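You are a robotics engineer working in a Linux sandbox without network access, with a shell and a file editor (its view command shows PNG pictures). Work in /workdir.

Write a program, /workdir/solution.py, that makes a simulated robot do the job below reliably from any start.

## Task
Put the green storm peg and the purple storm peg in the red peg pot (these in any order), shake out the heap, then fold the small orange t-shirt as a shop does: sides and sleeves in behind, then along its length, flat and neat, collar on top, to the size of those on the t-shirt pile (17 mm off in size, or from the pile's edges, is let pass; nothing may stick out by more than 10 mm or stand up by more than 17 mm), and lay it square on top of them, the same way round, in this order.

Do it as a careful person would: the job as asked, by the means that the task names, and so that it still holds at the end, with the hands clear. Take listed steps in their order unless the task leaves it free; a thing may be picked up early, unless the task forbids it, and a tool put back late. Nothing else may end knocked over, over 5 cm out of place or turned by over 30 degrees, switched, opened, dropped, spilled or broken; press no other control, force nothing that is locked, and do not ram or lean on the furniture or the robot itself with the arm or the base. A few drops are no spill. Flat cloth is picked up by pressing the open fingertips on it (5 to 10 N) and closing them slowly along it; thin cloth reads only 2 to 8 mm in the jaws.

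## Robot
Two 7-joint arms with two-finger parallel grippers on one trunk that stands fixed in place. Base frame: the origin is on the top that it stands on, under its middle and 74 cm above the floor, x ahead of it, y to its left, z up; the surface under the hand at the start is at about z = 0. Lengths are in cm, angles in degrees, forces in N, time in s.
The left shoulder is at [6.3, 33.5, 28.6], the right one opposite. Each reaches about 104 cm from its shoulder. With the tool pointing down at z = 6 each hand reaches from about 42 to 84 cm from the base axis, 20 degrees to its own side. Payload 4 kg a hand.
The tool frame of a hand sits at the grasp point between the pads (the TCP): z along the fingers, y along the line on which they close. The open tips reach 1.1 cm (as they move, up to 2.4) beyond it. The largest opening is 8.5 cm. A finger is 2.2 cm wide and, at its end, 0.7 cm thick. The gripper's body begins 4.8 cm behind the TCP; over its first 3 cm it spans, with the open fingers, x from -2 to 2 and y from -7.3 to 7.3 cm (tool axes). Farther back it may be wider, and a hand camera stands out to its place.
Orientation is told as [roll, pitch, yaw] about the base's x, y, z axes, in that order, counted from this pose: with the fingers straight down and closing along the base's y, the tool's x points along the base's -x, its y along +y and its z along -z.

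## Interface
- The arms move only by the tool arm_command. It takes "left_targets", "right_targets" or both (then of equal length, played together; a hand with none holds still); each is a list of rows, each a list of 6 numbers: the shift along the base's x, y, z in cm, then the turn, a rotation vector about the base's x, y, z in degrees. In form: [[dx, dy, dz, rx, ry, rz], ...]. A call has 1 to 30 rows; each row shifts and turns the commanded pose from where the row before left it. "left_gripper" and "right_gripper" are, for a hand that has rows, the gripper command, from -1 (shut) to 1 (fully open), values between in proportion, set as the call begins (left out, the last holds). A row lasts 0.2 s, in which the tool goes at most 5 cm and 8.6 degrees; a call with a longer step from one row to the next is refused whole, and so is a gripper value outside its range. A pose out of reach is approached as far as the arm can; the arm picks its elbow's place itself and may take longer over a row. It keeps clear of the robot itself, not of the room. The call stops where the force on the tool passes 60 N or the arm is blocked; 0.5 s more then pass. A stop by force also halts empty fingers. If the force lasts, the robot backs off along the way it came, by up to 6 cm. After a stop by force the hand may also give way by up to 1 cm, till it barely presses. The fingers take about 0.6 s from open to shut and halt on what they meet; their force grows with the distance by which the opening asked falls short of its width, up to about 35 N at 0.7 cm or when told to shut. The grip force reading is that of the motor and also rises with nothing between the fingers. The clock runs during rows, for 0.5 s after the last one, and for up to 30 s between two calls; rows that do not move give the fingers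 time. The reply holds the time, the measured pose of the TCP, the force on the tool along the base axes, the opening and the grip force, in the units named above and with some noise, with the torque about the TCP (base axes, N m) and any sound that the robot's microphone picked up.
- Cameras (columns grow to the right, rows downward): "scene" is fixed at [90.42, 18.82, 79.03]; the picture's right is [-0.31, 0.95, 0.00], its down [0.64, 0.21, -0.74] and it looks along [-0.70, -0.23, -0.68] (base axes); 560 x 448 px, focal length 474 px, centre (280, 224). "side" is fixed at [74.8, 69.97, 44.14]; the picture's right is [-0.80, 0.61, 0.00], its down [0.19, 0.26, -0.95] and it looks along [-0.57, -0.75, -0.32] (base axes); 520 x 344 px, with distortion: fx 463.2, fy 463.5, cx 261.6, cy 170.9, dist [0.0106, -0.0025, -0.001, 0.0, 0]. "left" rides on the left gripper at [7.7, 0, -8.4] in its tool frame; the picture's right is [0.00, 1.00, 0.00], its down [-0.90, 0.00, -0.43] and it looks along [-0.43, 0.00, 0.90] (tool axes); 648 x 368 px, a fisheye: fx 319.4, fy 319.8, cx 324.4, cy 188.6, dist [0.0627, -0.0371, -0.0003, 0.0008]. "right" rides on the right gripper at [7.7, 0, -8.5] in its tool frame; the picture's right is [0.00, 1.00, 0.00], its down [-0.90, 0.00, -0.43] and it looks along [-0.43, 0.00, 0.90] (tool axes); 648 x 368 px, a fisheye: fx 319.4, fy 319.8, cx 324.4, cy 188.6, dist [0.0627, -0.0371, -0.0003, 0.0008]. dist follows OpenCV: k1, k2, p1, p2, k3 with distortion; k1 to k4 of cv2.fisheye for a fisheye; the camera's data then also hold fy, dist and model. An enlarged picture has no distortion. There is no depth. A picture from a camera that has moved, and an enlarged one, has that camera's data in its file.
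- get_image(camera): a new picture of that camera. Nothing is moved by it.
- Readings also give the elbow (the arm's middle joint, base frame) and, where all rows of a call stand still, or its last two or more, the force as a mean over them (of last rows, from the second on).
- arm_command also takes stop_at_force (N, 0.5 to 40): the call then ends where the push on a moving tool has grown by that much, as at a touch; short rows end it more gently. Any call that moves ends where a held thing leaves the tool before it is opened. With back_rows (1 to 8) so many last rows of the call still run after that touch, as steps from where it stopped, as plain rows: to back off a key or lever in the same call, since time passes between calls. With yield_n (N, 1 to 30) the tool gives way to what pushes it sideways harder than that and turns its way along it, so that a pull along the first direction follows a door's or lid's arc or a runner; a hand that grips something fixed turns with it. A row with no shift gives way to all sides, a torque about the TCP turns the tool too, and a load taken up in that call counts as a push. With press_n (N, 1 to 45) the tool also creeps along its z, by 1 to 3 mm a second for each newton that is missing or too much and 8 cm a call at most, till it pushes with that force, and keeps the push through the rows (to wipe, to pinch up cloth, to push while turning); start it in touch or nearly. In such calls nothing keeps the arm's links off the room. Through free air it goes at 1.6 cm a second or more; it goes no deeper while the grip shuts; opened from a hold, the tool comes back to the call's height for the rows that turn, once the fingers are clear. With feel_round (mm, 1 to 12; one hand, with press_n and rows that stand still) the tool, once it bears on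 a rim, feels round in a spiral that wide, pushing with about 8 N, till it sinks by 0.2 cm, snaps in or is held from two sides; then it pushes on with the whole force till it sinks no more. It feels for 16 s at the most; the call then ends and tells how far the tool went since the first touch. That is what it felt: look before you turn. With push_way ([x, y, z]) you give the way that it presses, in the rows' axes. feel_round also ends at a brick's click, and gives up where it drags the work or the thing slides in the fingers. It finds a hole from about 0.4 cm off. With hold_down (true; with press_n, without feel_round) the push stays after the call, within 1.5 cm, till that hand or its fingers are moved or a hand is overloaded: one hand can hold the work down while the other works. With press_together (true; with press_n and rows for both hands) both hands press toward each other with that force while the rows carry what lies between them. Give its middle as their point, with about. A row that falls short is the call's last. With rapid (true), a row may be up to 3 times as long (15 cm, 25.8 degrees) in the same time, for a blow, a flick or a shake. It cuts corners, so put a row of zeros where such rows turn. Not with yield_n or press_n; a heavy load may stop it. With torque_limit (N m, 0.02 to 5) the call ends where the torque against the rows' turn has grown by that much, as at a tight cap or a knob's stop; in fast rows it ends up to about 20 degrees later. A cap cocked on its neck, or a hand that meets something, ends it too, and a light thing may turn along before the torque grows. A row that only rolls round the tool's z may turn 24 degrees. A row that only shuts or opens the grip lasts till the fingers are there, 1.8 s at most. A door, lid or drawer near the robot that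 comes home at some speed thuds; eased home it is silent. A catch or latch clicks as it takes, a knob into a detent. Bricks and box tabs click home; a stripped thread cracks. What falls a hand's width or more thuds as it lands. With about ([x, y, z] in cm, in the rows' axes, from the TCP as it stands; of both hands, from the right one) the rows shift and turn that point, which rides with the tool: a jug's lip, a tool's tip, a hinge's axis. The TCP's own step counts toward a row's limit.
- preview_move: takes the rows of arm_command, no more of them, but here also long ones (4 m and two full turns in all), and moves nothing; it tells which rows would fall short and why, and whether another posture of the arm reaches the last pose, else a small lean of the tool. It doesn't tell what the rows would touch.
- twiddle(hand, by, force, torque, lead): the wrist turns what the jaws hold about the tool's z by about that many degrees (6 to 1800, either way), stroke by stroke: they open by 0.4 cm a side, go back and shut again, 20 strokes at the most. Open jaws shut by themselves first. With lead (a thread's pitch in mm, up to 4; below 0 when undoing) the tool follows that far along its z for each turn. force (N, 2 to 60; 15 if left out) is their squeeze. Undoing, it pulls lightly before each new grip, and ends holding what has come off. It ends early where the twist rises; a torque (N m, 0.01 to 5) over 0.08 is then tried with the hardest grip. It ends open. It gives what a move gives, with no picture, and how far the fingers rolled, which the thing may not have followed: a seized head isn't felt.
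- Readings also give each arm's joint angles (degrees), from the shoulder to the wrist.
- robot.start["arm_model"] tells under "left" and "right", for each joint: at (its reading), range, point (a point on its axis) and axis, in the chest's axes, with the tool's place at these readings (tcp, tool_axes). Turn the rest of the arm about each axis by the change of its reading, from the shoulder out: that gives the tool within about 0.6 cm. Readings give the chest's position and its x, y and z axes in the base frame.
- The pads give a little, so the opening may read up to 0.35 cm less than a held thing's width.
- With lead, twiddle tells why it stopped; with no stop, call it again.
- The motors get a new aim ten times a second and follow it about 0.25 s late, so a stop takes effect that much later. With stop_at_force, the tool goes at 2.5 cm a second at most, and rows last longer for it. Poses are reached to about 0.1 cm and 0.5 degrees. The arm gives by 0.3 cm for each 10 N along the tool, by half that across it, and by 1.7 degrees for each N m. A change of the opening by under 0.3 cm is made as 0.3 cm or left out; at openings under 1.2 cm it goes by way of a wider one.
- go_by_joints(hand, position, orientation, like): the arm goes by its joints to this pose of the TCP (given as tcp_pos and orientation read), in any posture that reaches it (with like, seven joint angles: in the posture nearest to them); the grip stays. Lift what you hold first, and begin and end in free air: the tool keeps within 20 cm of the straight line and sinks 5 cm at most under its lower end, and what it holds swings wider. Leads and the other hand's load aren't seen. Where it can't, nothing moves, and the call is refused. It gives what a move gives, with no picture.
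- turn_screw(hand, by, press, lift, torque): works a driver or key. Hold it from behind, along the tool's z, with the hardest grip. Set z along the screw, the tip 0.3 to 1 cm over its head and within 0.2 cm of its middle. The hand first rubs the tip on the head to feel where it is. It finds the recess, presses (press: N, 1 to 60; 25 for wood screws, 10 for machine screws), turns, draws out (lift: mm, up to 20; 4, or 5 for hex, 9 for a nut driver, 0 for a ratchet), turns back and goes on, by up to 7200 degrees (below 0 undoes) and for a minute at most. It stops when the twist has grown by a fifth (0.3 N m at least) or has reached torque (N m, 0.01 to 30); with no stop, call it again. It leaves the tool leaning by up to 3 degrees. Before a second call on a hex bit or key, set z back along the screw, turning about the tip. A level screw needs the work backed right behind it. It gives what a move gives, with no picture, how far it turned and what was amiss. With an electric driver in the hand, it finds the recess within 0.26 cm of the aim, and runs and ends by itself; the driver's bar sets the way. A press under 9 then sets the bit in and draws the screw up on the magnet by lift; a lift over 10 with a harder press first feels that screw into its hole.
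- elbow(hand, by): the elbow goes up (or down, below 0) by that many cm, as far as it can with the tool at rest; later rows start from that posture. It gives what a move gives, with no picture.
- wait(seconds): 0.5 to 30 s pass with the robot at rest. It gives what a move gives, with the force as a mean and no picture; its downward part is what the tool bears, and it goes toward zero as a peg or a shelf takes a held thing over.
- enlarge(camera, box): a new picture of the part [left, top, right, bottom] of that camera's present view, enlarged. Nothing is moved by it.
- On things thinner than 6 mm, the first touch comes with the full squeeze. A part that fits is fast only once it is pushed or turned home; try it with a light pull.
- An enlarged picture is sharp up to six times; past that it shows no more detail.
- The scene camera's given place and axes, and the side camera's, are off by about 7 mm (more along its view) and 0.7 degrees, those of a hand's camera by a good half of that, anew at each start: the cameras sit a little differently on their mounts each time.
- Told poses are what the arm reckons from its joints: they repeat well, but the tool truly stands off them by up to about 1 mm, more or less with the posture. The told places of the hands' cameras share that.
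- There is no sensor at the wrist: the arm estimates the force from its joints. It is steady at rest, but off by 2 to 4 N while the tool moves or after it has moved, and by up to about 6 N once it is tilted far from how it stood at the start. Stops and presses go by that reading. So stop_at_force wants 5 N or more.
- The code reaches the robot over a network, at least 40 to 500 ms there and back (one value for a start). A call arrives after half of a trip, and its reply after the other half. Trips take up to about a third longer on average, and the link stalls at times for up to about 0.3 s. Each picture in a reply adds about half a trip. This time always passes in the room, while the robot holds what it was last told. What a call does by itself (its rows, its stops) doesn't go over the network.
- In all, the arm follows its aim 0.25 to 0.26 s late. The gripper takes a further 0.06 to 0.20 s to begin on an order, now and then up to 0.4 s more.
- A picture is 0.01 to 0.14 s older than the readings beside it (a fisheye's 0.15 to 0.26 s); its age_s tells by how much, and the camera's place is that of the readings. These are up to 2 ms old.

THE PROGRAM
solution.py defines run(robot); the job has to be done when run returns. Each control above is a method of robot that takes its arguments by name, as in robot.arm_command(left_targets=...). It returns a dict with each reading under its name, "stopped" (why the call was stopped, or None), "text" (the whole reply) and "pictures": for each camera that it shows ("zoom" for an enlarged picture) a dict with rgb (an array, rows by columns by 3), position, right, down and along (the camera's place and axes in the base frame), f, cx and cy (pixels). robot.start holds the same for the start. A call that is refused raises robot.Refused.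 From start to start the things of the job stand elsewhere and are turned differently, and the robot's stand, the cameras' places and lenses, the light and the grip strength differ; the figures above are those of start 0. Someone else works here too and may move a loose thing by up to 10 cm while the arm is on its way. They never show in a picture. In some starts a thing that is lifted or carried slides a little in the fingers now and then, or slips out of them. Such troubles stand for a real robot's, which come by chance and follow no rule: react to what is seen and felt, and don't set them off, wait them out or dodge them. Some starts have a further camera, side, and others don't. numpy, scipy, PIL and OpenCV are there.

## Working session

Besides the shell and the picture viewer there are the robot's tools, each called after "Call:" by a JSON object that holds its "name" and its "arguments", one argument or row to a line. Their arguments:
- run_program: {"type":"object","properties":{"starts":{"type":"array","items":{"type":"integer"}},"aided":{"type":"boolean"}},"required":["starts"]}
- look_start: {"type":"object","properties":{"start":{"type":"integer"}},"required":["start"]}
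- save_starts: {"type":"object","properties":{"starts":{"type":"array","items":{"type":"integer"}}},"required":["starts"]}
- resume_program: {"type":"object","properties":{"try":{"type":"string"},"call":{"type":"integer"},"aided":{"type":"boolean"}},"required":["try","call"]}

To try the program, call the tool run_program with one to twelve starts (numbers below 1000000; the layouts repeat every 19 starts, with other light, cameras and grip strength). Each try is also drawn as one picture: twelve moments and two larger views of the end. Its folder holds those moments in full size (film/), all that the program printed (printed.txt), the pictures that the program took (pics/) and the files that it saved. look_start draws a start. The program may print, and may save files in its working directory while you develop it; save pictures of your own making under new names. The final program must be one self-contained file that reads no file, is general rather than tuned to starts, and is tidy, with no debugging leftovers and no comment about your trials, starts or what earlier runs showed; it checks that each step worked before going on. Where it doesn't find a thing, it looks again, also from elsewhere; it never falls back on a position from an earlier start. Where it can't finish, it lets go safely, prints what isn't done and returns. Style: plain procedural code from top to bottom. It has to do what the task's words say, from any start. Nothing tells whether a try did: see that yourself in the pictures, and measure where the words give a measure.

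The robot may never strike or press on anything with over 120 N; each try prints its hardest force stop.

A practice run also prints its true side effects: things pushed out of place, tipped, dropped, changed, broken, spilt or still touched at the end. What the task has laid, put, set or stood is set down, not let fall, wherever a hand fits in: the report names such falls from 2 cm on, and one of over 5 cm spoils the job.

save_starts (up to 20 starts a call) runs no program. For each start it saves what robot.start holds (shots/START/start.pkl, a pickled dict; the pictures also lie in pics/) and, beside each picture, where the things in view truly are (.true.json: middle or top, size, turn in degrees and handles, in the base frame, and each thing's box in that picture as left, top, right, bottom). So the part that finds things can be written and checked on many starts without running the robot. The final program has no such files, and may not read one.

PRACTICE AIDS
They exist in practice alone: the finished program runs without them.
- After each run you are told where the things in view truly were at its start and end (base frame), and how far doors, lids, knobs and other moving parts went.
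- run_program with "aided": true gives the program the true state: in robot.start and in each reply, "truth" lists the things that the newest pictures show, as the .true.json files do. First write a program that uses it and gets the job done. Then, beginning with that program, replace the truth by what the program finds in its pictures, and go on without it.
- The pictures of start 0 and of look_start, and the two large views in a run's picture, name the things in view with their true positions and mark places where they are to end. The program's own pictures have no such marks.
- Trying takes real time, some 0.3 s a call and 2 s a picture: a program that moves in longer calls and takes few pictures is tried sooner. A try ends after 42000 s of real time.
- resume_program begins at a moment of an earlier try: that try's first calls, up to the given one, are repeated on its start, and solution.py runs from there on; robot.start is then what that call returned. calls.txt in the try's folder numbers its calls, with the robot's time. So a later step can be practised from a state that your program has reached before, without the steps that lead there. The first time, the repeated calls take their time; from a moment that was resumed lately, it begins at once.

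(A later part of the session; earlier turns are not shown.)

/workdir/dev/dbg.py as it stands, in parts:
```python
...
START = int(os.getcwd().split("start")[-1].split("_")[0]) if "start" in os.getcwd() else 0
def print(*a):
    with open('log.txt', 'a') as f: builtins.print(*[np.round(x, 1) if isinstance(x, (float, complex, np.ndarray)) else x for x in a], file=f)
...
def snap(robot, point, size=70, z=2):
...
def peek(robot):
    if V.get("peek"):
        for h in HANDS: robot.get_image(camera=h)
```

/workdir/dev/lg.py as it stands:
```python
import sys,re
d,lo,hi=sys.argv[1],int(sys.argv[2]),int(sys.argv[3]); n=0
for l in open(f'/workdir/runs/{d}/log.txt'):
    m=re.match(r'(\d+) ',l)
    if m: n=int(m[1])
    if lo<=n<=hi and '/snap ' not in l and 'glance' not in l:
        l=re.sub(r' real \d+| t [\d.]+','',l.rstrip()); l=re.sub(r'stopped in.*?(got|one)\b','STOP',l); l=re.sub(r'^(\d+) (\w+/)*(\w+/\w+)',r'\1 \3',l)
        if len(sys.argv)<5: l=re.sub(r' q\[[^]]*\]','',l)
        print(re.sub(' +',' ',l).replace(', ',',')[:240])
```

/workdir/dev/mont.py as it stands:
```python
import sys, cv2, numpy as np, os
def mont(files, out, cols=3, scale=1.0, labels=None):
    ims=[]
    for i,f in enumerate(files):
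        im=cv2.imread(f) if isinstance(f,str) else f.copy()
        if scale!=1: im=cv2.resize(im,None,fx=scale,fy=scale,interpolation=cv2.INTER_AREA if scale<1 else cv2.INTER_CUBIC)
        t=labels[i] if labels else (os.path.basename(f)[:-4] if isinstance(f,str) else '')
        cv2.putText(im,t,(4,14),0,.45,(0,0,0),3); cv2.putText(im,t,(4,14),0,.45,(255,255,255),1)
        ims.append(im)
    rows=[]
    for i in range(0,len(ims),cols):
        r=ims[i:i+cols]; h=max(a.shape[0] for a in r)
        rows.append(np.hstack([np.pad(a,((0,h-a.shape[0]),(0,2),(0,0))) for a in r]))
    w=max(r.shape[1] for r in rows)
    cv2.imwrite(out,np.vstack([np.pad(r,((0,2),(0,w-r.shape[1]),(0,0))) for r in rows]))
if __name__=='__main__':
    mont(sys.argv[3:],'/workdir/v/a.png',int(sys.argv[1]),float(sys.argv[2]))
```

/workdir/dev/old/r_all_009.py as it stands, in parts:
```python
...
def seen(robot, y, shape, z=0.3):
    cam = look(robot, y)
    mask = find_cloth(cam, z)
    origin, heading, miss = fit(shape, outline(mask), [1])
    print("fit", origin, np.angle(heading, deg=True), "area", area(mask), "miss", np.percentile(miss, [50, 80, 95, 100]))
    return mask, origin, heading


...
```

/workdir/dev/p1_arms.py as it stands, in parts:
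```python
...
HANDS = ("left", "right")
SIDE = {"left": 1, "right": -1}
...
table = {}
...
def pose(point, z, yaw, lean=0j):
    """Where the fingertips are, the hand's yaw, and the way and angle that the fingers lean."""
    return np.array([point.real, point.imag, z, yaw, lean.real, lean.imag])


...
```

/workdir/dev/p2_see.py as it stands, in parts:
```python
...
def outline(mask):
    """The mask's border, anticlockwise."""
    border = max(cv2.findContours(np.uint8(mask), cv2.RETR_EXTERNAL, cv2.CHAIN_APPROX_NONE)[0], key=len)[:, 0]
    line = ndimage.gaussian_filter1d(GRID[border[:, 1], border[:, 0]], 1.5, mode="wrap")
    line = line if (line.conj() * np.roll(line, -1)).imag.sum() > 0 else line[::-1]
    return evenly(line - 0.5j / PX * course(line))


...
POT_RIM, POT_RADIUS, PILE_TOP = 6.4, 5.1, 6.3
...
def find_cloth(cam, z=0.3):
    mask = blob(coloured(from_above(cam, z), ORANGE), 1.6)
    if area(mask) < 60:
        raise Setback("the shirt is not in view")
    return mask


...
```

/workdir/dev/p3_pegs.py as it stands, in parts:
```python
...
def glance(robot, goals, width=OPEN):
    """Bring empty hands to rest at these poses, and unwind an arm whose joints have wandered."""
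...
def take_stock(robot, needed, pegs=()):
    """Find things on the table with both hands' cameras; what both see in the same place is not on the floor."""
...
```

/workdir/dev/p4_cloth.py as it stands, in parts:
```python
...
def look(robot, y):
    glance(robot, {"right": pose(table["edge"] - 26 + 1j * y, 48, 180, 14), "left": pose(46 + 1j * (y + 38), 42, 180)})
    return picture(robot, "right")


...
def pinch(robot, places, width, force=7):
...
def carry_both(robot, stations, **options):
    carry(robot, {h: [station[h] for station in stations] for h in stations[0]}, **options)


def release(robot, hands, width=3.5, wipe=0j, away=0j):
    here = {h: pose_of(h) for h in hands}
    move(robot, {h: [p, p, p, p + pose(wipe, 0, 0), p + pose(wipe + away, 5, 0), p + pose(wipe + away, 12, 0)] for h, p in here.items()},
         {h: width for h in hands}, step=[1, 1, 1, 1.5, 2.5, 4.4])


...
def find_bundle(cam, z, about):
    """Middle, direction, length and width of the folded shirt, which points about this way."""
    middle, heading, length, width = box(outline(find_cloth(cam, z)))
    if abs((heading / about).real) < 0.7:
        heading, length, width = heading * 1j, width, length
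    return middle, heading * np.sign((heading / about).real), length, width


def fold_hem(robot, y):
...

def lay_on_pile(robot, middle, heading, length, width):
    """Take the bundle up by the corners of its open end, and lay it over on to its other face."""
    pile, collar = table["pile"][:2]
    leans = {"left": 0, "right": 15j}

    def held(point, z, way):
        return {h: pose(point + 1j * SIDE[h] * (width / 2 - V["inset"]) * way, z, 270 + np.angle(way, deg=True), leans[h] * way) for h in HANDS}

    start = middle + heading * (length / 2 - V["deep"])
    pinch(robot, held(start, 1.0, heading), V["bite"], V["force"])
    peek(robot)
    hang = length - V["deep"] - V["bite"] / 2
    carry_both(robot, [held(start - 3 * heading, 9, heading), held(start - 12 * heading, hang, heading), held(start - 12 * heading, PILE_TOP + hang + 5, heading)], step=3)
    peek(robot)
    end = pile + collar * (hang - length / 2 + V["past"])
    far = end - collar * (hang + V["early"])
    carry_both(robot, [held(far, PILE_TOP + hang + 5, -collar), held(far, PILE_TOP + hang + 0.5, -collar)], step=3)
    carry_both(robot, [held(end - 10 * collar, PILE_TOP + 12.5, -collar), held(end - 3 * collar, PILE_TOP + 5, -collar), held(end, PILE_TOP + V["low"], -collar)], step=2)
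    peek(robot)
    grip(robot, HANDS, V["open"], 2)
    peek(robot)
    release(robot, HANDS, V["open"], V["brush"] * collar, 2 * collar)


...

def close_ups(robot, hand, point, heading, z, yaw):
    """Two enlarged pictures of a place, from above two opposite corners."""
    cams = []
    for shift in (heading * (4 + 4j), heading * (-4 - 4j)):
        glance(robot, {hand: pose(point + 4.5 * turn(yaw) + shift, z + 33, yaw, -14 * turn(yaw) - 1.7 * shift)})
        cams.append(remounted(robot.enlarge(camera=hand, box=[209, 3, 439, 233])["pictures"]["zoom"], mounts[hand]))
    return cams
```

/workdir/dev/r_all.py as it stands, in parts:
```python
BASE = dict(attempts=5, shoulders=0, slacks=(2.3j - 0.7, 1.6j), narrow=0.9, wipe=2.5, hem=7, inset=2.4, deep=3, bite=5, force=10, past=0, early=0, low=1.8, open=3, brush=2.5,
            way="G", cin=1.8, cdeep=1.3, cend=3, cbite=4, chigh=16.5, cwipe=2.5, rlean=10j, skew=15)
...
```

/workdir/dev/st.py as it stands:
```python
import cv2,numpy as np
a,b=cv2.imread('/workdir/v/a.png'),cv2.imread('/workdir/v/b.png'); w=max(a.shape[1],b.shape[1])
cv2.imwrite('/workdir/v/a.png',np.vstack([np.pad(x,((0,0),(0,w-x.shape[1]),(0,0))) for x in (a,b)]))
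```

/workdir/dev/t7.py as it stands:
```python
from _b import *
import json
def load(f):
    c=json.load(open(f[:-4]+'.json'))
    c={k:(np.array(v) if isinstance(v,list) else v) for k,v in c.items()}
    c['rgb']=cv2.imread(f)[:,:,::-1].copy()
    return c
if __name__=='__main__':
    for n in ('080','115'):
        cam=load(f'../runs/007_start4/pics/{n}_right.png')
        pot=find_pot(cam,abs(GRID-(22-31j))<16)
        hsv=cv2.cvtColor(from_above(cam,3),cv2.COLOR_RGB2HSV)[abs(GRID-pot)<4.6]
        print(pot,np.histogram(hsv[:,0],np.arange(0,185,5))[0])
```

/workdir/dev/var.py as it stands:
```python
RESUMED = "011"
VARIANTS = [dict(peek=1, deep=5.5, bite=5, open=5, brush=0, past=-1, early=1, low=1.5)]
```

View /workdir/v/b.png

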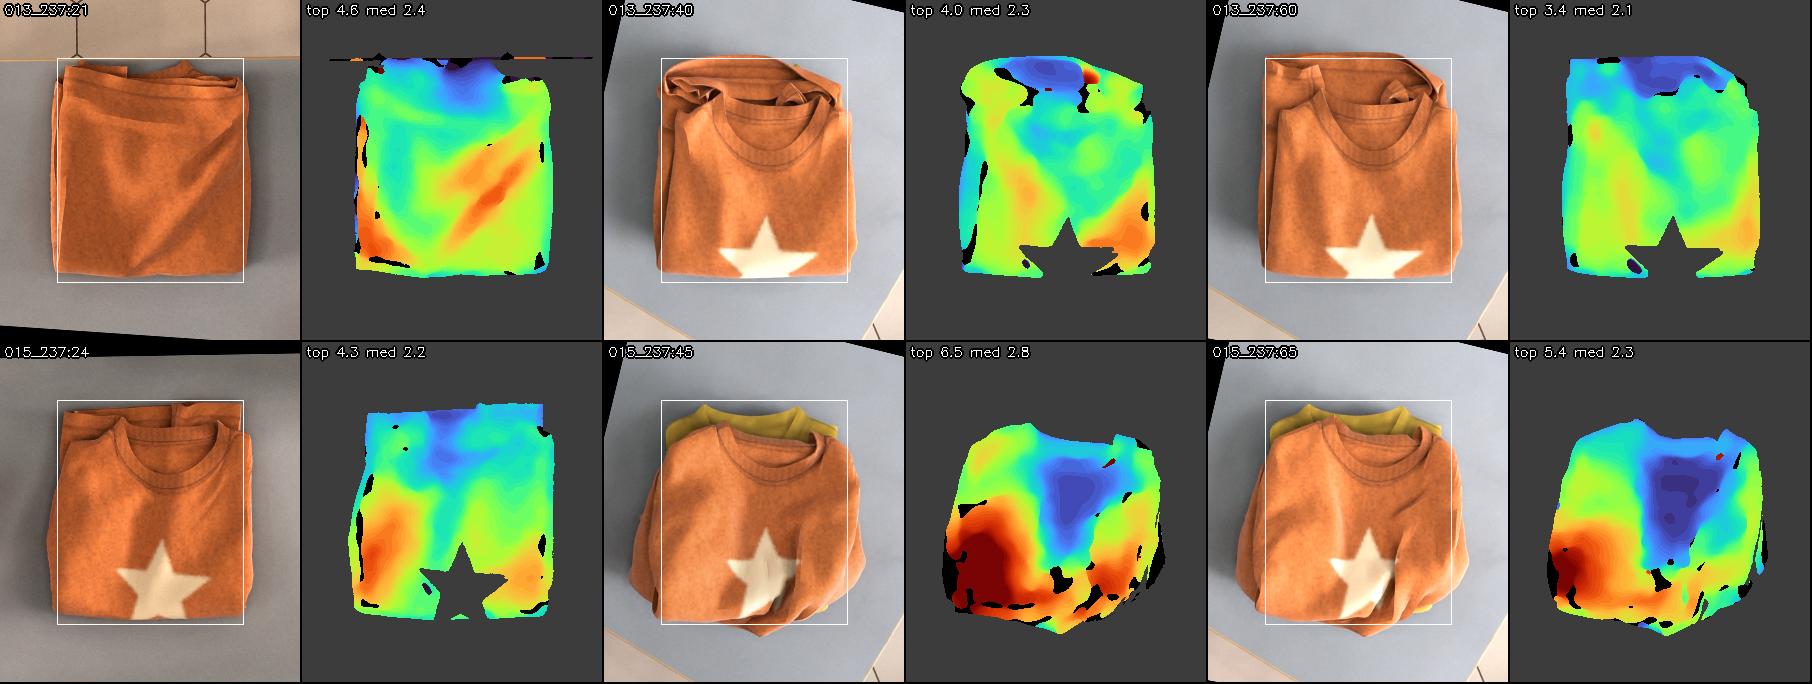

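View /workdir/runs/010_start62/film.png

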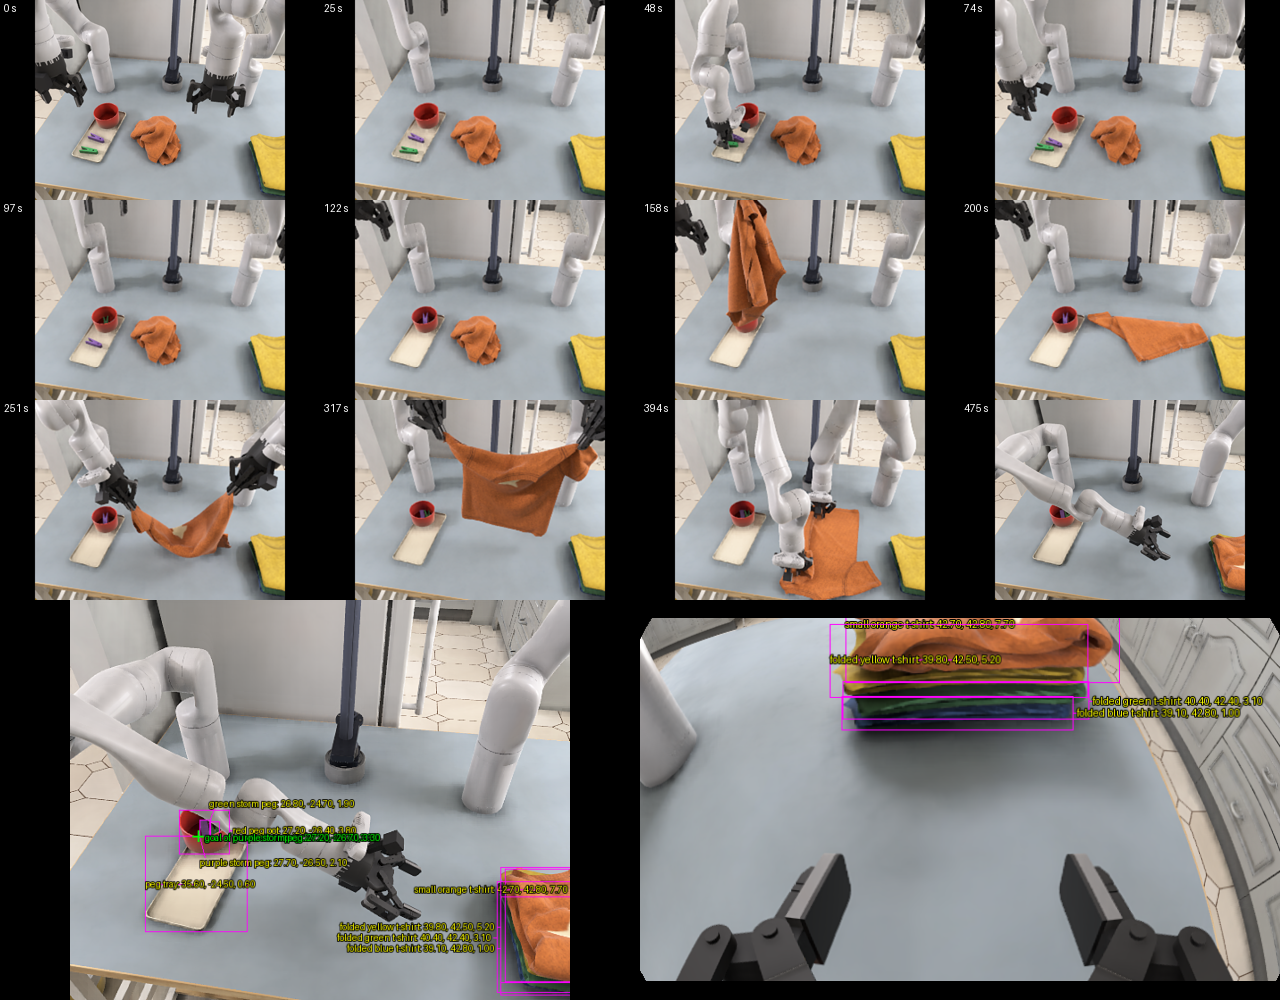

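```bash
cd /workdir/dev && for d in ../runs/010_*; do echo $d $(grep -h "^{'" $d/log.txt | grep -o "'slacks.*"); done; cat fin.py; grep -n "picture\|enlarge\|zoom\| scene" ../runs/010_start62/log.txt | tail -14 | cut -c1-200
```

```text
../runs/010_start103 'slacks': (2.5, 0), 'wipe': 2, 'hem': 3, 'hands': 2, 'deep': 1.5, 'bite': 6, 'force': 10, 'lean': 20}
../runs/010_start112 'slacks': (2.5, 0), 'wipe': 2, 'hem': 3, 'hands': 2, 'deep': 1.5, 'bite': 6, 'force': 10, 'lean': 20}
../runs/010_start115 'slacks': (2.5, 0), 'wipe': 0, 'hem': 3, 'hands': 1, 'deep': 1.5, 'bite': 5, 'force': 7, 'lean': 30}
../runs/010_start123 'slacks': (2.5, 0), 'wipe': 0, 'hem': 3, 'hands': 1, 'deep': 1.5, 'bite': 5, 'force': 7, 'lean': 30}
../runs/010_start21 'slacks': (2.5, 0), 'wipe': 3, 'hem': 3, 'hands': 2, 'deep': 1.5, 'bite': 5, 'force': 7, 'lean': 0}
../runs/010_start30 'slacks': (2.5, 0), 'wipe': 3, 'hem': 3, 'hands': 2, 'deep': 1.5, 'bite': 5, 'force': 7, 'lean': 0}
../runs/010_start41 'slacks': (2.5, 0.7), 'wipe': 3, 'hem': 3, 'hands': 1, 'deep': 2, 'bite': 7, 'force': 12, 'lean': 0}
../runs/010_start50 'slacks': (2.5, 0.7), 'wipe': 3, 'hem': 3, 'hands': 1, 'deep': 2, 'bite': 7, 'force': 12, 'lean': 0}
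../runs/010_start62 'slacks': (2.5, -0.7), 'wipe': 0, 'hem': 3, 'hands': 2, 'deep': 2, 'bite': 7, 'force': 12, 'lean': 0}
../runs/010_start71 'slacks': (2.5, -0.7), 'wipe': 0, 'hem': 3, 'hands': 2, 'deep': 2, 'bite': 7, 'force': 12, 'lean': 0}
../runs/010_start83 'slacks': (2.5, 0), 'wipe': 2, 'hem': 3, 'hands': 1, 'deep': 1.5, 'bite': 6, 'force': 10, 'lean': 45}
../runs/010_start92 'slacks': (2.5, 0), 'wipe': 2, 'hem': 3, 'hands': 1, 'deep': 1.5, 'bite': 6, 'force': 10, 'lean': 45}
"""final views: from above in the pile's frame, and the low side view"""
import sys,re,glob,os
from _b import *
from mont import mont
from t7 import load
from vw import pics
ims=[];labels=[]
for spec in sys.argv[2:]:
  for d in sorted(os.path.basename(p) for p in glob.glob('/workdir/runs/'+spec)):
    txt=open('/workdir/runs/'+d+'/log.txt').read()
    m=re.findall(r'pile \(([-\d.+j]+)\) ([-\d.]+)',txt)
    if not m: continue
    pile,head=complex(m[-1][0]),turn(float(m[-1][1]))
    for n,l,f in pics(d):
        if 'inspect/picture' not in l: continue
        cam=load(f)
        if ' left' in l[:40]:
            g=(np.arange(320)-160)/10; P=pile+head*(-g[:,None]-1j*g[None,:])
            im=np.ascontiguousarray(cv2.remap(cam['rgb'],*project(cam,P,7.8),cv2.INTER_CUBIC)[...,::-1])
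            cv2.rectangle(im,(160-94,160-114),(160+94,160+114),(255,255,255),1)
        else: im=np.ascontiguousarray(cam['rgb'][:320,114:534,::-1])
        ims.append(im); labels.append(f'{d[:3]}_{d[9:]}:{n} '+' '.join(re.findall(r'top [\d.]+',l)))
mont(ims,'/workdir/v/a.png',int(sys.argv[1]),1,labels)
244:223 finish/fold_hem/look/snap scene own [[14.8, -1.4, 1.2], [15.0, 3.4, 2.2], [46.4, 5.6, 1.7], [48.1, -2.4, 2.7]] neck [56.1, -0.5, 0.3] open 0.5 top 3.5 
252:228 fold_hem/fold_over/release/snap scene own [[53.1, -1.9, 3.8], [54.2, 3.9, 3.2], [45.9, 5.9, 1.2], [47.8, -2.5, 1.8]] neck [55.2, -0.3, 0.3] open 0.2 top 4.6 
256:232 finish/take_stock/picture left own [[56.7, -2.0, 0.2], [56.3, 3.4, 0.4], [45.9, 5.9, 1.2], [47.7, -2.4, 1.9]] neck [55.2, -0.3, 0.2] open 0.3 top 3.6 
257:233 finish/take_stock/picture right own [[56.7, -2.0, 0.2], [56.3, 3.4, 0.4], [45.9, 5.9, 1.2], [47.7, -2.4, 1.9]] neck [55.2, -0.3, 0.2] open 0.3 top 3.6 
259:235 finish/look/look/picture left own [[56.7, -2.0, 0.2], [56.3, 3.4, 0.4], [45.9, 5.9, 1.2], [47.7, -2.4, 1.9]] neck [55.2, -0.3, 0.2] open 0.3 top 3.6 
260:236 finish/look/snap scene own [[56.7, -2.0, 0.2], [56.3, 3.4, 0.4], [45.9, 5.9, 1.2], [47.7, -2.4, 1.9]] neck [55.2, -0.3, 0.2] open 0.3 top 3.6 
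262:237 finish/snap scene own [[56.7, -2.0, 0.2], [56.3, 3.4, 0.4], [45.9, 5.9, 1.2], [47.7, -2.4, 1.9]] neck [55.2, -0.3, 0.2] open 0.3 top 3.6 
267:242 finish/lay_on_pile/snap scene own [[53.1, -5.5, 15.1], [51.6, 3.8, 15.0], [50.9, 5.9, 24.8], [52.7, -2.6, 23.0]] neck [50.6, -0.8, 15.0] open 0.1 top 34.6 
269:244 finish/lay_on_pile/snap scene own [[27.4, 36.8, 11.6], [26.4, 45.0, 10.6], [25.8, 46.4, 20.3], [27.5, 39.0, 19.1]] neck [25.6, 39.9, 10.9] open 0.1 top 31.3 
271:246 finish/lay_on_pile/snap scene own [[33.7, 36.4, 6.5], [31.5, 45.4, 7.0], [34.5, 47.4, 13.3], [37.0, 39.3, 11.9]] neck [30.3, 40.2, 6.4] open 0.1 top 24.0 
273:248 finish/lay_on_pile/release/snap scene own [[34.2, 35.9, 6.9], [32.7, 45.7, 7.0], [40.2, 48.4, 7.2], [41.0, 40.0, 6.7]] neck [32.1, 40.3, 6.4] open 0.2 top 11.6 
277:252 finish/inspect/picture left own [[34.0, 36.0, 6.6], [32.6, 45.8, 7.0], [40.1, 48.4, 7.2], [40.9, 40.1, 6.7]] neck [31.8, 40.5, 6.4] open 0.3 top 10.9 
279:253 finish/inspect/snap scene own [[34.0, 36.0, 6.6], [32.6, 45.8, 7.0], [40.1, 48.4, 7.2], [40.9, 40.1, 6.7]] neck [31.8, 40.5, 6.4] open 0.3 top 10.9 
281:255 finish/inspect/picture right own [[34.0, 36.0, 6.6], [32.6, 45.8, 7.0], [40.1, 48.4, 7.2], [40.9, 40.1, 6.7]] neck [31.8, 40.5, 6.4] open 0.3 top 10.9 
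```

```bash
cd /workdir/dev && python3 fin.py 4 010_start62 010_start103 010_start112 010_start21 010_start30 010_start71
```

```text
(no output)
```

View /workdir/v/a.png

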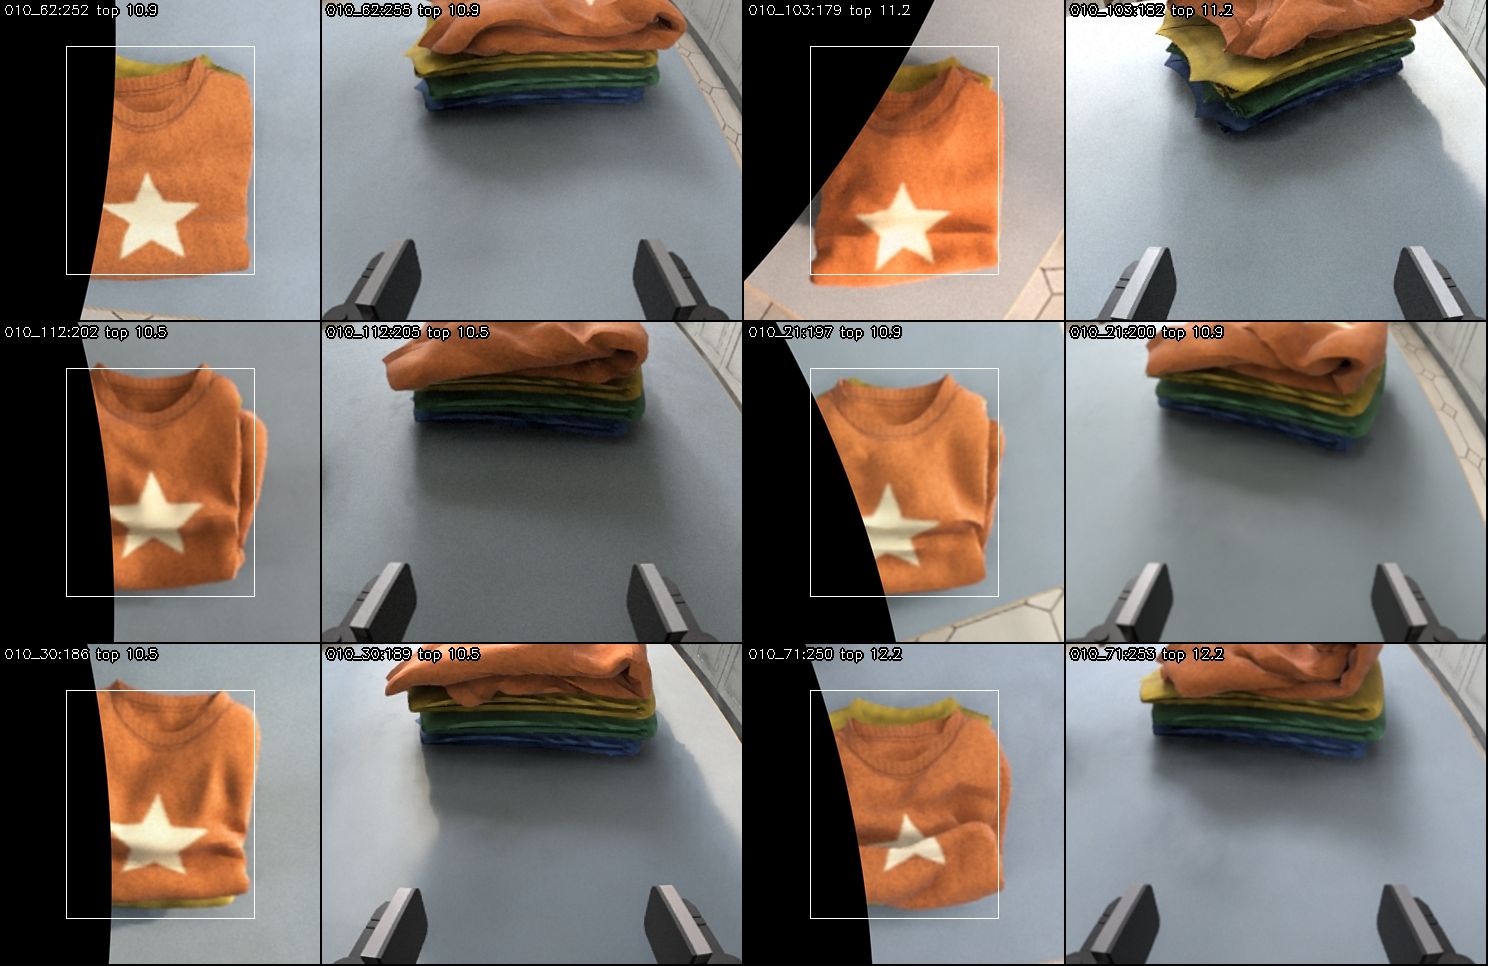

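```bash
cd /workdir/dev && python3 - <<'E'
import re,glob
for f in sorted(glob.glob('../runs/011_*/log.txt'))+['../runs/015_start237/log.txt']:
    out=[];seen=set()
    for l in open(f):
        m=re.match(r'(\d+) (\S+) t ([\d.]+) real (\d+)',l)
        if m:
            for k in ('survey','shake_out','lay_out','fold_side','fold_hem','fold_collar','lay_on_pile','lift_on_pile'):
                if k in m[2] and k not in seen: seen.add(k); out.append(f'{k} {float(m[3]):.0f}/{m[4]}')
            last=f'end {float(m[3]):.0f}/{m[4]}'
    print(f[8:20],*out,last,sep=' | ')
E
nproc; ls -la --time-style=full-iso ../runs/011_*/film.png | cut -c30-
```

```text
011_start133 | survey 6/5 | shake_out 86/98 | lay_out 273/2579 | fold_side 348/3225 | fold_hem 387/3416 | lay_on_pile 428/3558 | end 517/3904
011_start153 | survey 7/5 | shake_out 107/119 | lay_out 219/1374 | fold_side 265/1706 | fold_hem 318/2245 | lay_on_pile 360/2660 | end 431/3179
011_start174 | survey 6/5 | shake_out 94/102 | lay_out 195/1228 | fold_side 236/1522 | fold_hem 288/1918 | lay_on_pile 330/2222 | end 415/3151
011_start195 | survey 6/5 | shake_out 110/120 | lay_out 220/1380 | fold_side 263/1674 | fold_hem 322/2350 | lay_on_pile 381/2725 | end 459/3253
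011_start216 | survey 7/5 | shake_out 106/116 | lay_out 209/1262 | fold_side 252/1574 | fold_hem 310/2095 | lay_on_pile 355/2525 | end 413/3084
011_start237 | survey 6/5 | shake_out 88/101 | lay_out 188/1175 | fold_side 228/1470 | fold_hem 276/1858 | lay_on_pile 313/2087 | end 368/2869
011_start260 | survey 6/5 | shake_out 104/117 | lay_out 212/1285 | fold_side 299/1888 | fold_hem 363/2663 | lay_on_pile 408/2963 | end 484/3353
011_start280 | survey 6/5 | shake_out 91/102 | lay_out 190/1230 | fold_side 228/1502 | fold_hem 273/1888 | lay_on_pile 307/2145 | end 377/2806
011_start303 | survey 6/5 | shake_out 83/95 | lay_out 179/1221 | fold_side 216/1507 | fold_hem 255/1826 | lay_on_pile 305/2034 | end 379/2911
015_start237 | fold_collar 277/12 | lift_on_pile 312/162 | end 390/642
2
159 1970-01-01 00:00:00.000000000 +0000 ../runs/011_start133/film.png
619 1970-01-01 00:00:00.000000000 +0000 ../runs/011_start153/film.png
920 1970-01-01 00:00:00.000000000 +0000 ../runs/011_start174/film.png
336 1970-01-01 00:00:00.000000000 +0000 ../runs/011_start195/film.png
972 1970-01-01 00:00:00.000000000 +0000 ../runs/011_start216/film.png
507 1970-01-01 00:00:00.000000000 +0000 ../runs/011_start237/film.png
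848 1970-01-01 00:00:00.000000000 +0000 ../runs/011_start260/film.png
336 1970-01-01 00:00:00.000000000 +0000 ../runs/011_start280/film.png
720 1970-01-01 00:00:00.000000000 +0000 ../runs/011_start303/film.png
```

```bash
cd /workdir/dev && python3 vw.py 4 1 '013_*:peek|lay_on_pile' && ls ../runs/013_start237/pics ../runs/014_start237/pics && python3 lg.py 013_start237 1 40 | cut -c1-220
```

```text
../runs/013_start237/pics:
179_zoom.json
179_zoom.png
181_right.json
181_right.png
182_scene.json
182_scene.png
183_zoom.json
183_zoom.png
191_zoom.json
191_zoom.png
195_left.json
195_left.png
196_right.json
196_right.png
199_right.json
199_right.png
200_zoom.json
200_zoom.png
202_zoom.json
202_zoom.png
204_zoom.json
204_zoom.png
212_zoom.json
212_zoom.png
214_zoom.json
214_zoom.png
216_zoom.json
216_zoom.png
223_zoom.json
223_zoom.png
227_zoom.json
227_zoom.png
245_zoom.json
245_zoom.png
247_zoom.json
247_zoom.png

../runs/014_start237/pics:
179_zoom.json
179_zoom.png
181_right.json
181_right.png
182_scene.json
182_scene.png
183_zoom.json
183_zoom.png
191_zoom.json
191_zoom.png
195_left.json
195_left.png
196_right.json
196_right.png
199_right.json
199_right.png
200_zoom.json
200_zoom.png
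202_zoom.json
202_zoom.png
204_zoom.json
204_zoom.png
210_left.json
210_left.png
211_right.json
211_right.png
214_left.json
214_left.png
215_right.json
215_right.png
218_left.json
218_left.png
219_right.json
219_right.png
221_left.json
221_left.png
222_right.json
222_right.png
223_zoom.json
223_zoom.png
230_zoom.json
230_zoom.png
234_zoom.json
234_zoom.png
252_zoom.json
252_zoom.png
254_zoom.json
254_zoom.png
2 look/picture right pot [25.3,-26.6] 0 pile [32.3,51.1,5.2] 120.0 own [[11.8,-3.5,1.2],[11.1,2.1,1.7],[41.5,-3.4,4.9],[39.1,-2.7,0.5]] neck [53.1,-0.7,0.2] open 0.5 top 4.9
side 1 [9.1 9.4 9.3 9.4 9.5 9.2 9. ]
side -1 [8.9 9.4 9.5 9.5 9.4 9.4 9.5]
strip [9.4 9.3] [9.4 9.5] length 44.8 (-43.6+6.7j) (-42-6.9j)
7 come_down/move L[11.4,6.9,1,246.8,-0.1,0.2] w3.96 F[1,0,-2] R[12.3,-6.8,1,106.8,-0.1,0.1] w3.96 F[0,0,0]
8 come_down/grip L[10.9,6.3,0.4,245.9,-0.5,-0.9] w3.99 F[0,0,2] R[12.3,-6.8,0.3,106.8,0.1,0.0] w3.99 F[0,0,6]
9 pinch/grip L[11.2,6.4,0.5,246.6,-0.1,-0.8] w0.33 F[3,-1,6] R[12.5,-6.7,0.5,106.7,0.4,0.2] w0.43 F[0,2,7]
10 carry/move L[48.3,5.3,1.9,246.9,0.1,0.8] w0.33 F[0,-2,-3] R[47.3,-9,2.2,106.7,-0.2,-0.1] w0.43 F[0,0,0]
12 release/move L[52.3,5,13.9,246.9,0.2,0.8] w3.0 F[2,-1,0] R[51.2,-9.2,14.1,106.8,-0.3,-0.2] w3.04 F[0,0,0]
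15 take_stock/picture left pot [25.3,-26.6] 0 own [[51.4,-6.6,0.6],[52.5,0.5,0.4],[42.0,-3.2,3.1],[37.8,-2.4,0.5]] neck [51.8,-0.5,0.2] open 0.3 top 4.6
16 take_stock/picture right pot [25.3,-26.6] 0 own [[51.4,-6.6,0.6],[52.5,0.5,0.4],[42.0,-3.2,3.1],[37.8,-2.4,0.5]] neck [51.8,-0.5,0.2] open 0.3 top 4.6
18 look/picture right pot [25.3,-26.6] 0 pile [32.3,51.1,5.2] 120.0 own [[51.4,-6.6,0.6],[52.5,0.5,0.4],[42.0,-3.2,3.1],[37.8,-2.4,0.5]] neck [51.8,-0.5,0.2] open 0.3 top 4.6
folded (42.1-2j) -0.3 21.6 20.2 pile (32.4+51j) -149.0 22.6 18.8
21 finish/close_ups right pot [25.3,-26.6] 0 pile [32.3,51.1,5.2] 120.0 own [[51.4,-6.6,0.6],[52.5,0.5,0.4],[42.0,-3.2,3.1],[37.8,-2.4,0.5]] neck [51.8,-0.5,0.2] open 0.3 top 4.6
23 finish/close_ups right pot [25.3,-26.6] 0 pile [32.3,51.1,5.2] 120.0 own [[51.4,-6.6,0.6],[52.5,0.5,0.4],[42.0,-3.2,3.1],[37.8,-2.4,0.5]] neck [51.8,-0.5,0.2] open 0.3 top 4.6
26 come_down/move L[50,5.6,1.7,269.9,-0.2,0.0] w5.05 F[0,0,-1] R[49.8,-9.8,2,269.6,0.1,14.9] w5.05 F[0,0,-1]
27 come_down/grip L[50.1,5.6,0.4,269.8,-0.4,-0.3] w5.12 F[-2,0,10] R[49.9,-9.3,0.6,269.6,0,14.9] w5.08 F[-2,-2,5]
28 pinch/grip L[50.1,5.5,0.8,269.9,-0.3,-0.3] w0.76 F[-2,-2,10] R[49.9,-9.2,0.8,269.8,0.1,15.0] w0.53 F[-3,-1,10]
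29 carry/move L[37.9,5.9,26.9,269.4,0.3,0.4] w0.63 F[-2,0,-2] R[37.8,-9.9,27,269.7,0.1,14.8] w0.53 F[0,0,-1]
31 carry/move L[37.7,63.2,22.8,300.9,-0.2,0.1] w0.63 F[1,0,-3] R[45.8,50.1,22.9,300.7,8.5,46.3] w0.49 F[-1,-1,-2]
33 carry/move L[24,55,8.1,301.2,0.3,-0.1] w0.63 F[1,-1,-2] R[31.8,41.7,8.1,300.9,-5.5,19.3] w0.49 F[-1,-1,0]
35 release/move L[20.1,52.7,20.1,301.2,0.4,-0.0] w3.04 F[-1,-2,-2] R[27.9,39.3,20.1,300.9,-5.6,19.2] w3.0 F[0,-1,-2]
36 finish/move L[20.1,52.7,28.1,301.2,0.3,0.1] w3.04 F[1,-1,-1] R[27.9,39.3,28.1,300.8,-4.2,22.8] w3.0 F[0,-1,-2]
40 finish/close_ups left pot [25.3,-26.6] 0 pile [32.3,51.1,5.2] 120.0 own [[29.1,43.8,8.8],[23.5,50.7,9.3],[36.8,51.3,6.7],[37.4,53.7,8.2]] neck [26.1,49.2,8.3] open 0.3 top 10.3
```

```bash
cd /workdir/dev && mkdir -p old/r015 && cp p*.py r_all.py dbg.py old/r015/ && python3 - <<'E'
s=open('p4_cloth.py').read()
a=s.index('def lay_on_pile('); b=s.index('def close_ups(')
new='''def lay_on_pile(robot, y):
    """Take the bundle up by its shoulders and hem together, and lay it over on to its other face."""
    cam = look(robot, y)
    middle, heading, length, width = find_bundle(cam, 1.2, 1)
    own = (outline(find_cloth(cam, 0.4)) - middle) / heading
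    pile, collar = table["pile"][:2]
    leans = {"left": 0, "right": 15j}
    across = {h: 1j * SIDE[h] * (width / 2 - V["inset"]) for h in HANDS}
    bites = {h: own[abs(own.imag - a.imag) < 0.8].real.max() - V["deep"] + a for h, a in across.items()}
    print("bites", *bites.values(), "length", length, width)

    def held(point, z, way, lean=0):
        return {h: pose(point + across[h] * way, z, 270 + np.angle(way, deg=True), (leans[h] + lean) * way) for h in HANDS}

    glance(robot, {"right": pose(36 - 12j, 30, 250), "left": pose(36 + 16j, 30, 230)})
    pinch(robot, {h: held(middle + heading * b.real, 1.0, heading, -V["tilt"])[h] for h, b in bites.items()}, V["bite"], V["force"])
    peek(robot)
    start = middle + heading * np.mean(list(bites.values())).real
    hang = abs(start - middle) + length / 2 - V["bite"] / 4 - 0.7
    carry_both(robot, [held(start - 3 * heading, 9, heading), held(start - 12 * heading, hang, heading), held(start - 12 * heading, PILE_TOP + hang + 5, heading)], step=3)
    snap(robot, start - 12 * heading, 40, 20)
    end = pile + collar * (hang - length / 2 + V["past"])
    far = end - collar * (hang + V["early"])
    carry_both(robot, [held(far, PILE_TOP + hang + 5, -collar), held(far, PILE_TOP + hang + 0.5, -collar)], step=3)
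    carry_both(robot, [held(end - 10 * collar, PILE_TOP + 12.5, -collar), held(end - 3 * collar, PILE_TOP + 5, -collar, V["lean"] / 2), held(end, PILE_TOP + V["low"], -collar, V["lean"])], step=2)
    peek(robot)
    release(robot, HANDS, V["open"], V["brush"] * collar, 2 * collar)


'''
open('p4_cloth.py','w').write(s[:a]+new+s[b:])
s=open('r_all.py').read()
a=s.index('BASE ='); b=s.index('    pile, collar = table["pile"][:2]')
s=s[:a]+'''BASE = dict(attempts=5, shoulders=0, slacks=(2.3j - 0.7, 1.6j), narrow=0.9, wipe=2.5, hem=10.5, inset=2.4, deep=3, bite=6, force=10, tilt=4, past=0, early=1, low=1.6, lean=0, open=3, brush=4)
V = dict(BASE, **(BYRUN[RUN] if RUN in BYRUN else VARIANTS[START // 19 % len(VARIANTS)]))


def finish(robot, y):
    fold_hem(robot, y)
    take_stock(robot, ("pile",))
    bundle = find_bundle(look(robot, y), 1.5, 1)
    print("folded", bundle[0], np.angle(bundle[1], deg=True), *bundle[2:], "pile", table["pile"][0], np.angle(table["pile"][1], deg=True), *table["pile"][2:])
    close_ups(robot, "right", *bundle[:2], 2, 180)
    lay_on_pile(robot, y)
'''+s[b:]
open('r_all.py','w').write(s)
s=open('dbg.py').read()
s=s.replace('def print(*a):','RUN = int(os.getcwd().split("/")[-1][:3]) if "start" in os.getcwd() else 0\ndef print(*a):',1)
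open('dbg.py','w').write(s)
open('var.py','w').write('''RESUMED = "011"
VARIANTS = [dict(peek=1)]
BYRUN = {16: dict(peek=1), 17: dict(peek=1, lean=30, open=2, brush=3), 18: dict(peek=1, deep=3.5, bite=7, hem=11, brush=6, open=4)}
''')
E
./mk.sh p1_arms.py p2_see.py p3_pegs.py p4_cloth.py dbg.py var.py r_all.py; grep -n "^1[01] \|^2[6-9] \|^3[0-5] " ../runs/014_start237/log.txt | cut -c1-200 | grep -v picture | head
```

```text
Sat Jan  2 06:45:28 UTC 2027
15:10 fold_hem/fold_over/carry/move t 289.4 real 97   L[47.8,5.1,2.1,247,-0.4,0.7] w0.36 F[0,0,-2] q[-117,-57,-123,92,-53,62,-58] R[45.4,-8.8,2.2,106.7,0.1,-0.2] w0.33 F[1,1,0] q[32,40,1,102,-1,37,-10
16:11 fold_hem/fold_over/release/snap scene pot [25.3, -26.6] 0 own [[45.9, -6.7, 4.3], [48.8, 0.9, 3.4], [42.1, -3.4, 3.0], [37.8, -2.6, 0.5]] neck [51.8, -0.9, 0.2] open 0.3 top 4.5 
32:26 lay_on_pile/pinch/come_down/move t 315.8 real 155   L[50,5.4,1.8,269,-0.1,0.1] w5.05 F[1,0,-2] q[56,52,42,91,-42,54,-88] R[49.7,-9.8,2.1,268.9,0.2,15.2] w5.05 F[-1,0,0] q[-11,53,-48,102,40,36,36
33:27 lay_on_pile/pinch/come_down/grip t 317.2 real 170   L[50,5.3,0.4,269,-0.3,-0.1] w5.08 F[-2,0,7] q[56,53,41,92,-42,52,-88] R[49.8,-9.4,0.6,269,0.1,15.1] w5.08 F[0,-2,5] q[-10,54,-46,102,41,35,35]
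34:28 finish/lay_on_pile/pinch/grip t 319.8 real 212   L[50.1,5.2,0.8,269,-0.1,-0.6] w0.53 F[-3,0,10] q[56,53,41,92,-42,52,-87] R[49.8,-9.3,0.8,268.8,0.2,15.1] w0.4 F[-2,-3,10] q[-10,54,-46,102,41,35,
35:29 finish/lay_on_pile/peek left pot [25.3, -26.6] 0 own [[50.9, -7.2, 0.6], [53.4, 2.2, 0.6], [43.7, -3.1, 3.0], [39.5, -2.2, 0.5]] neck [53.6, -0.8, 0.3] open 0.3 top 4.5 
36:30 finish/lay_on_pile/peek right pot [25.3, -26.6] 0 own [[50.9, -7.2, 0.6], [53.4, 2.2, 0.6], [43.7, -3.1, 3.0], [39.5, -2.2, 0.5]] neck [53.6, -0.8, 0.3] open 0.3 top 4.5 
37:31 lay_on_pile/carry_both/carry/move t 323.1 real 256   L[37.8,5.8,27.3,268.5,-0.1,0.4] w0.53 F[1,-1,-2] q[81,22,59,91,-19,78,-109] R[37.5,-9.6,27.4,268.8,0.1,15.1] w0.4 F[0,0,-2] q[-32,24,-79,101,
38:32 finish/lay_on_pile/peek left pot [25.3, -26.6] 0 own [[38.7, -7.5, 27.0], [40.9, 3.9, 27.9], [43.4, 2.1, 14.1], [38.5, 1.1, 12.2]] neck [37.6, 10.7, 20.0] open 0.2 top 30.9 
39:33 finish/lay_on_pile/peek right pot [25.3, -26.6] 0 own [[38.7, -7.5, 27.0], [40.9, 3.9, 27.9], [43.1, 1.9, 14.0], [38.2, 1.1, 12.2]] neck [38.2, 11.0, 20.1] open 0.2 top 30.9 
```

Call:
{"name": "resume_program", "arguments": {
  "try": "011_start237",
  "call": 146,
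  "aided": true
}}

```text
start 237: the program ran to its end; ended at 396 s after 68 calls; force stops 0; side effects: none; picture: runs/016_start237/film.png
truly, at the start (base frame, cm): green storm peg middle [41.4, -28.4, 1.2], turned -91.0 degrees; red peg pot middle [25.2, -26.3, 3.4], turned 173.0 degrees; purple storm peg middle [35.4, -27.6, 1.2], turned -105.0 degrees; small orange t-shirt middle [29.2, 3.1, 3.0], its own corners (two of the hem, then the upper outer ends) [[30.0, -3.9, 0.2], [29.4, 1.6, 0.1], [39.4, 6.8, 0.1], [21.7, -2.8, 0.1]], the middle of its top edge [31.9, 11.8, 0.4], 20% lying open; peg tray middle [31.9, -27.2, 0.6], turned 83.0 degrees
truly, at the end (base frame, cm): green storm peg middle [25.2, -26.7, 1.6], turned -162.0 degrees; red peg pot middle [25.3, -26.6, 3.4], turned 172.0 degrees; purple storm peg middle [25.5, -26.7, 3.2], turned -160.0 degrees; small orange t-shirt middle [33.6, 51.0, 7.5], its own corners (two of the hem, then the upper outer ends) [[27.1, 43.2, 7.3], [23.3, 48.7, 8.0], [34.1, 49.5, 6.7], [35.4, 51.6, 8.3]], the middle of its top edge [23.6, 46.8, 6.9], 26% lying open; folded yellow t-shirt middle [32.3, 51.1, 5.2], turned 120.0 degrees; folded green t-shirt middle [32.9, 51.3, 3.1], turned 121.0 degrees; folded blue t-shirt middle [31.7, 51.8, 1.0], turned 118.0 degrees
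```

Call:
{"name": "resume_program", "arguments": {
  "try": "011_start237",
  "call": 146,
  "aided": true
}}

```text
start 237: the program ran to its end; ended at 378 s after 66 calls; force stops 0; side effects: none; picture: runs/017_start237/film.png
truly, at the start (base frame, cm): green storm peg middle [41.4, -28.4, 1.2], turned -91.0 degrees; red peg pot middle [25.2, -26.3, 3.4], turned 173.0 degrees; purple storm peg middle [35.4, -27.6, 1.2], turned -105.0 degrees; small orange t-shirt middle [29.2, 3.1, 3.0], its own corners (two of the hem, then the upper outer ends) [[30.0, -3.9, 0.2], [29.4, 1.6, 0.1], [39.4, 6.8, 0.1], [21.7, -2.8, 0.1]], the middle of its top edge [31.9, 11.8, 0.4], 20% lying open; peg tray middle [31.9, -27.2, 0.6], turned 83.0 degrees
truly, at the end (base frame, cm): green storm peg middle [25.2, -26.7, 1.6], turned -162.0 degrees; red peg pot middle [25.3, -26.6, 3.4], turned 172.0 degrees; purple storm peg middle [25.5, -26.7, 3.2], turned -160.0 degrees; small orange t-shirt middle [33.5, 51.2, 7.3], its own corners (two of the hem, then the upper outer ends) [[27.2, 42.2, 7.2], [23.6, 48.7, 7.8], [34.0, 49.9, 6.7], [34.8, 51.5, 8.1]], the middle of its top edge [24.0, 47.5, 7.5], 28% lying open; folded yellow t-shirt middle [32.3, 51.1, 5.2], turned 120.0 degrees; folded green t-shirt middle [32.9, 51.3, 3.1], turned 121.0 degrees; folded blue t-shirt middle [31.7, 51.8, 1.0], turned 118.0 degrees
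```

```bash
cd /workdir/dev; python3 res.py 6 '016_*' '017_*'; python3 vw.py 7 0.62 '016_*:peek|lay_on_pile/(release/)?snap' '017_*:peek|lay_on_pile/(release/)?snap' | tail -1; python3 st.py; grep -h "^bites\|pinch/grip" ../runs/01[67]*/log.txt | cut -c1-200
```

```text
016 237 21 top 3.9 z [0.6 2.3 3.  3.6] x -11.9 12.4 y -15.0 11.8 size 24.3 26.8
016 237 46 top 4.4 z [1.9 2.8 3.6 4.3] x -11.2 11.0 y -8.8 10.5 size 22.2 19.3
016 237 66 top 3.6 z [1.7 2.3 3.  3.7] x -11.3 10.9 y -8.8 10.5 size 22.2 19.3
017 237 21 top 4.6 z [1.6 2.5 3.1 4.3] x -11.7 12.3 y -15.0 11.7 size 24.0 26.7
017 237 45 top 3.8 z [1.7 2.5 3.3 3.8] x -10.7 9.8 y -9.1 10.1 size 20.5 19.2
017 237 64 top 3.1 z [1.5 1.9 2.5 2.8] x -10.7 9.8 y -8.9 10.1 size 20.5 19.0
9 finish/fold_hem/pinch/grip t 284.6 real 43   L[11.5,6.6,0.5,246.6,0.3,-0.6] w0.36 F[0,-2,6] q[-64,-44,-120,139,-72,39,-65] R[12.5,-6.6,0.5,106.7,0.5,0.4] w0.43 F[2,1,8] q[76,31,0,139,3,9,-153]
bites (9.1+7.6j) (7.4-7.6j) length 23.9 20.0
31 finish/lay_on_pile/pinch/grip t 320.4 real 240   L[50.3,5.4,0.9,269,-3.9,0.1] w0.73 F[-1,-1,10] q[53,54,40,87,-40,58,-89] R[48.5,-9,0.8,269.7,-4,15.3] w0.73 F[-2,-2,10] q[-13,59,-54,100,44,43,33]
9 finish/fold_hem/pinch/grip t 284.6 real 45   L[11.3,6.3,0.5,246,-0.3,-0.6] w0.36 F[2,-2,6] q[-64,-44,-120,138,-72,40,-65] R[12.5,-6.7,0.5,106.8,0,0.0] w0.36 F[0,1,7] q[75,31,-1,139,4,10,-154]
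bites (8.9+7.6j) (7-7.6j) length 23.4 20.0
31 finish/lay_on_pile/pinch/grip t 323.6 real 295   L[50,5.4,0.8,269.3,-4.1,-0.0] w0.73 F[-3,-2,10] q[53,54,41,87,-41,58,-89] R[48,-8.9,0.9,269.6,-3.7,15.1] w0.82 F[-3,0,11] q[-13,59,-54,101,45,42,31]
```

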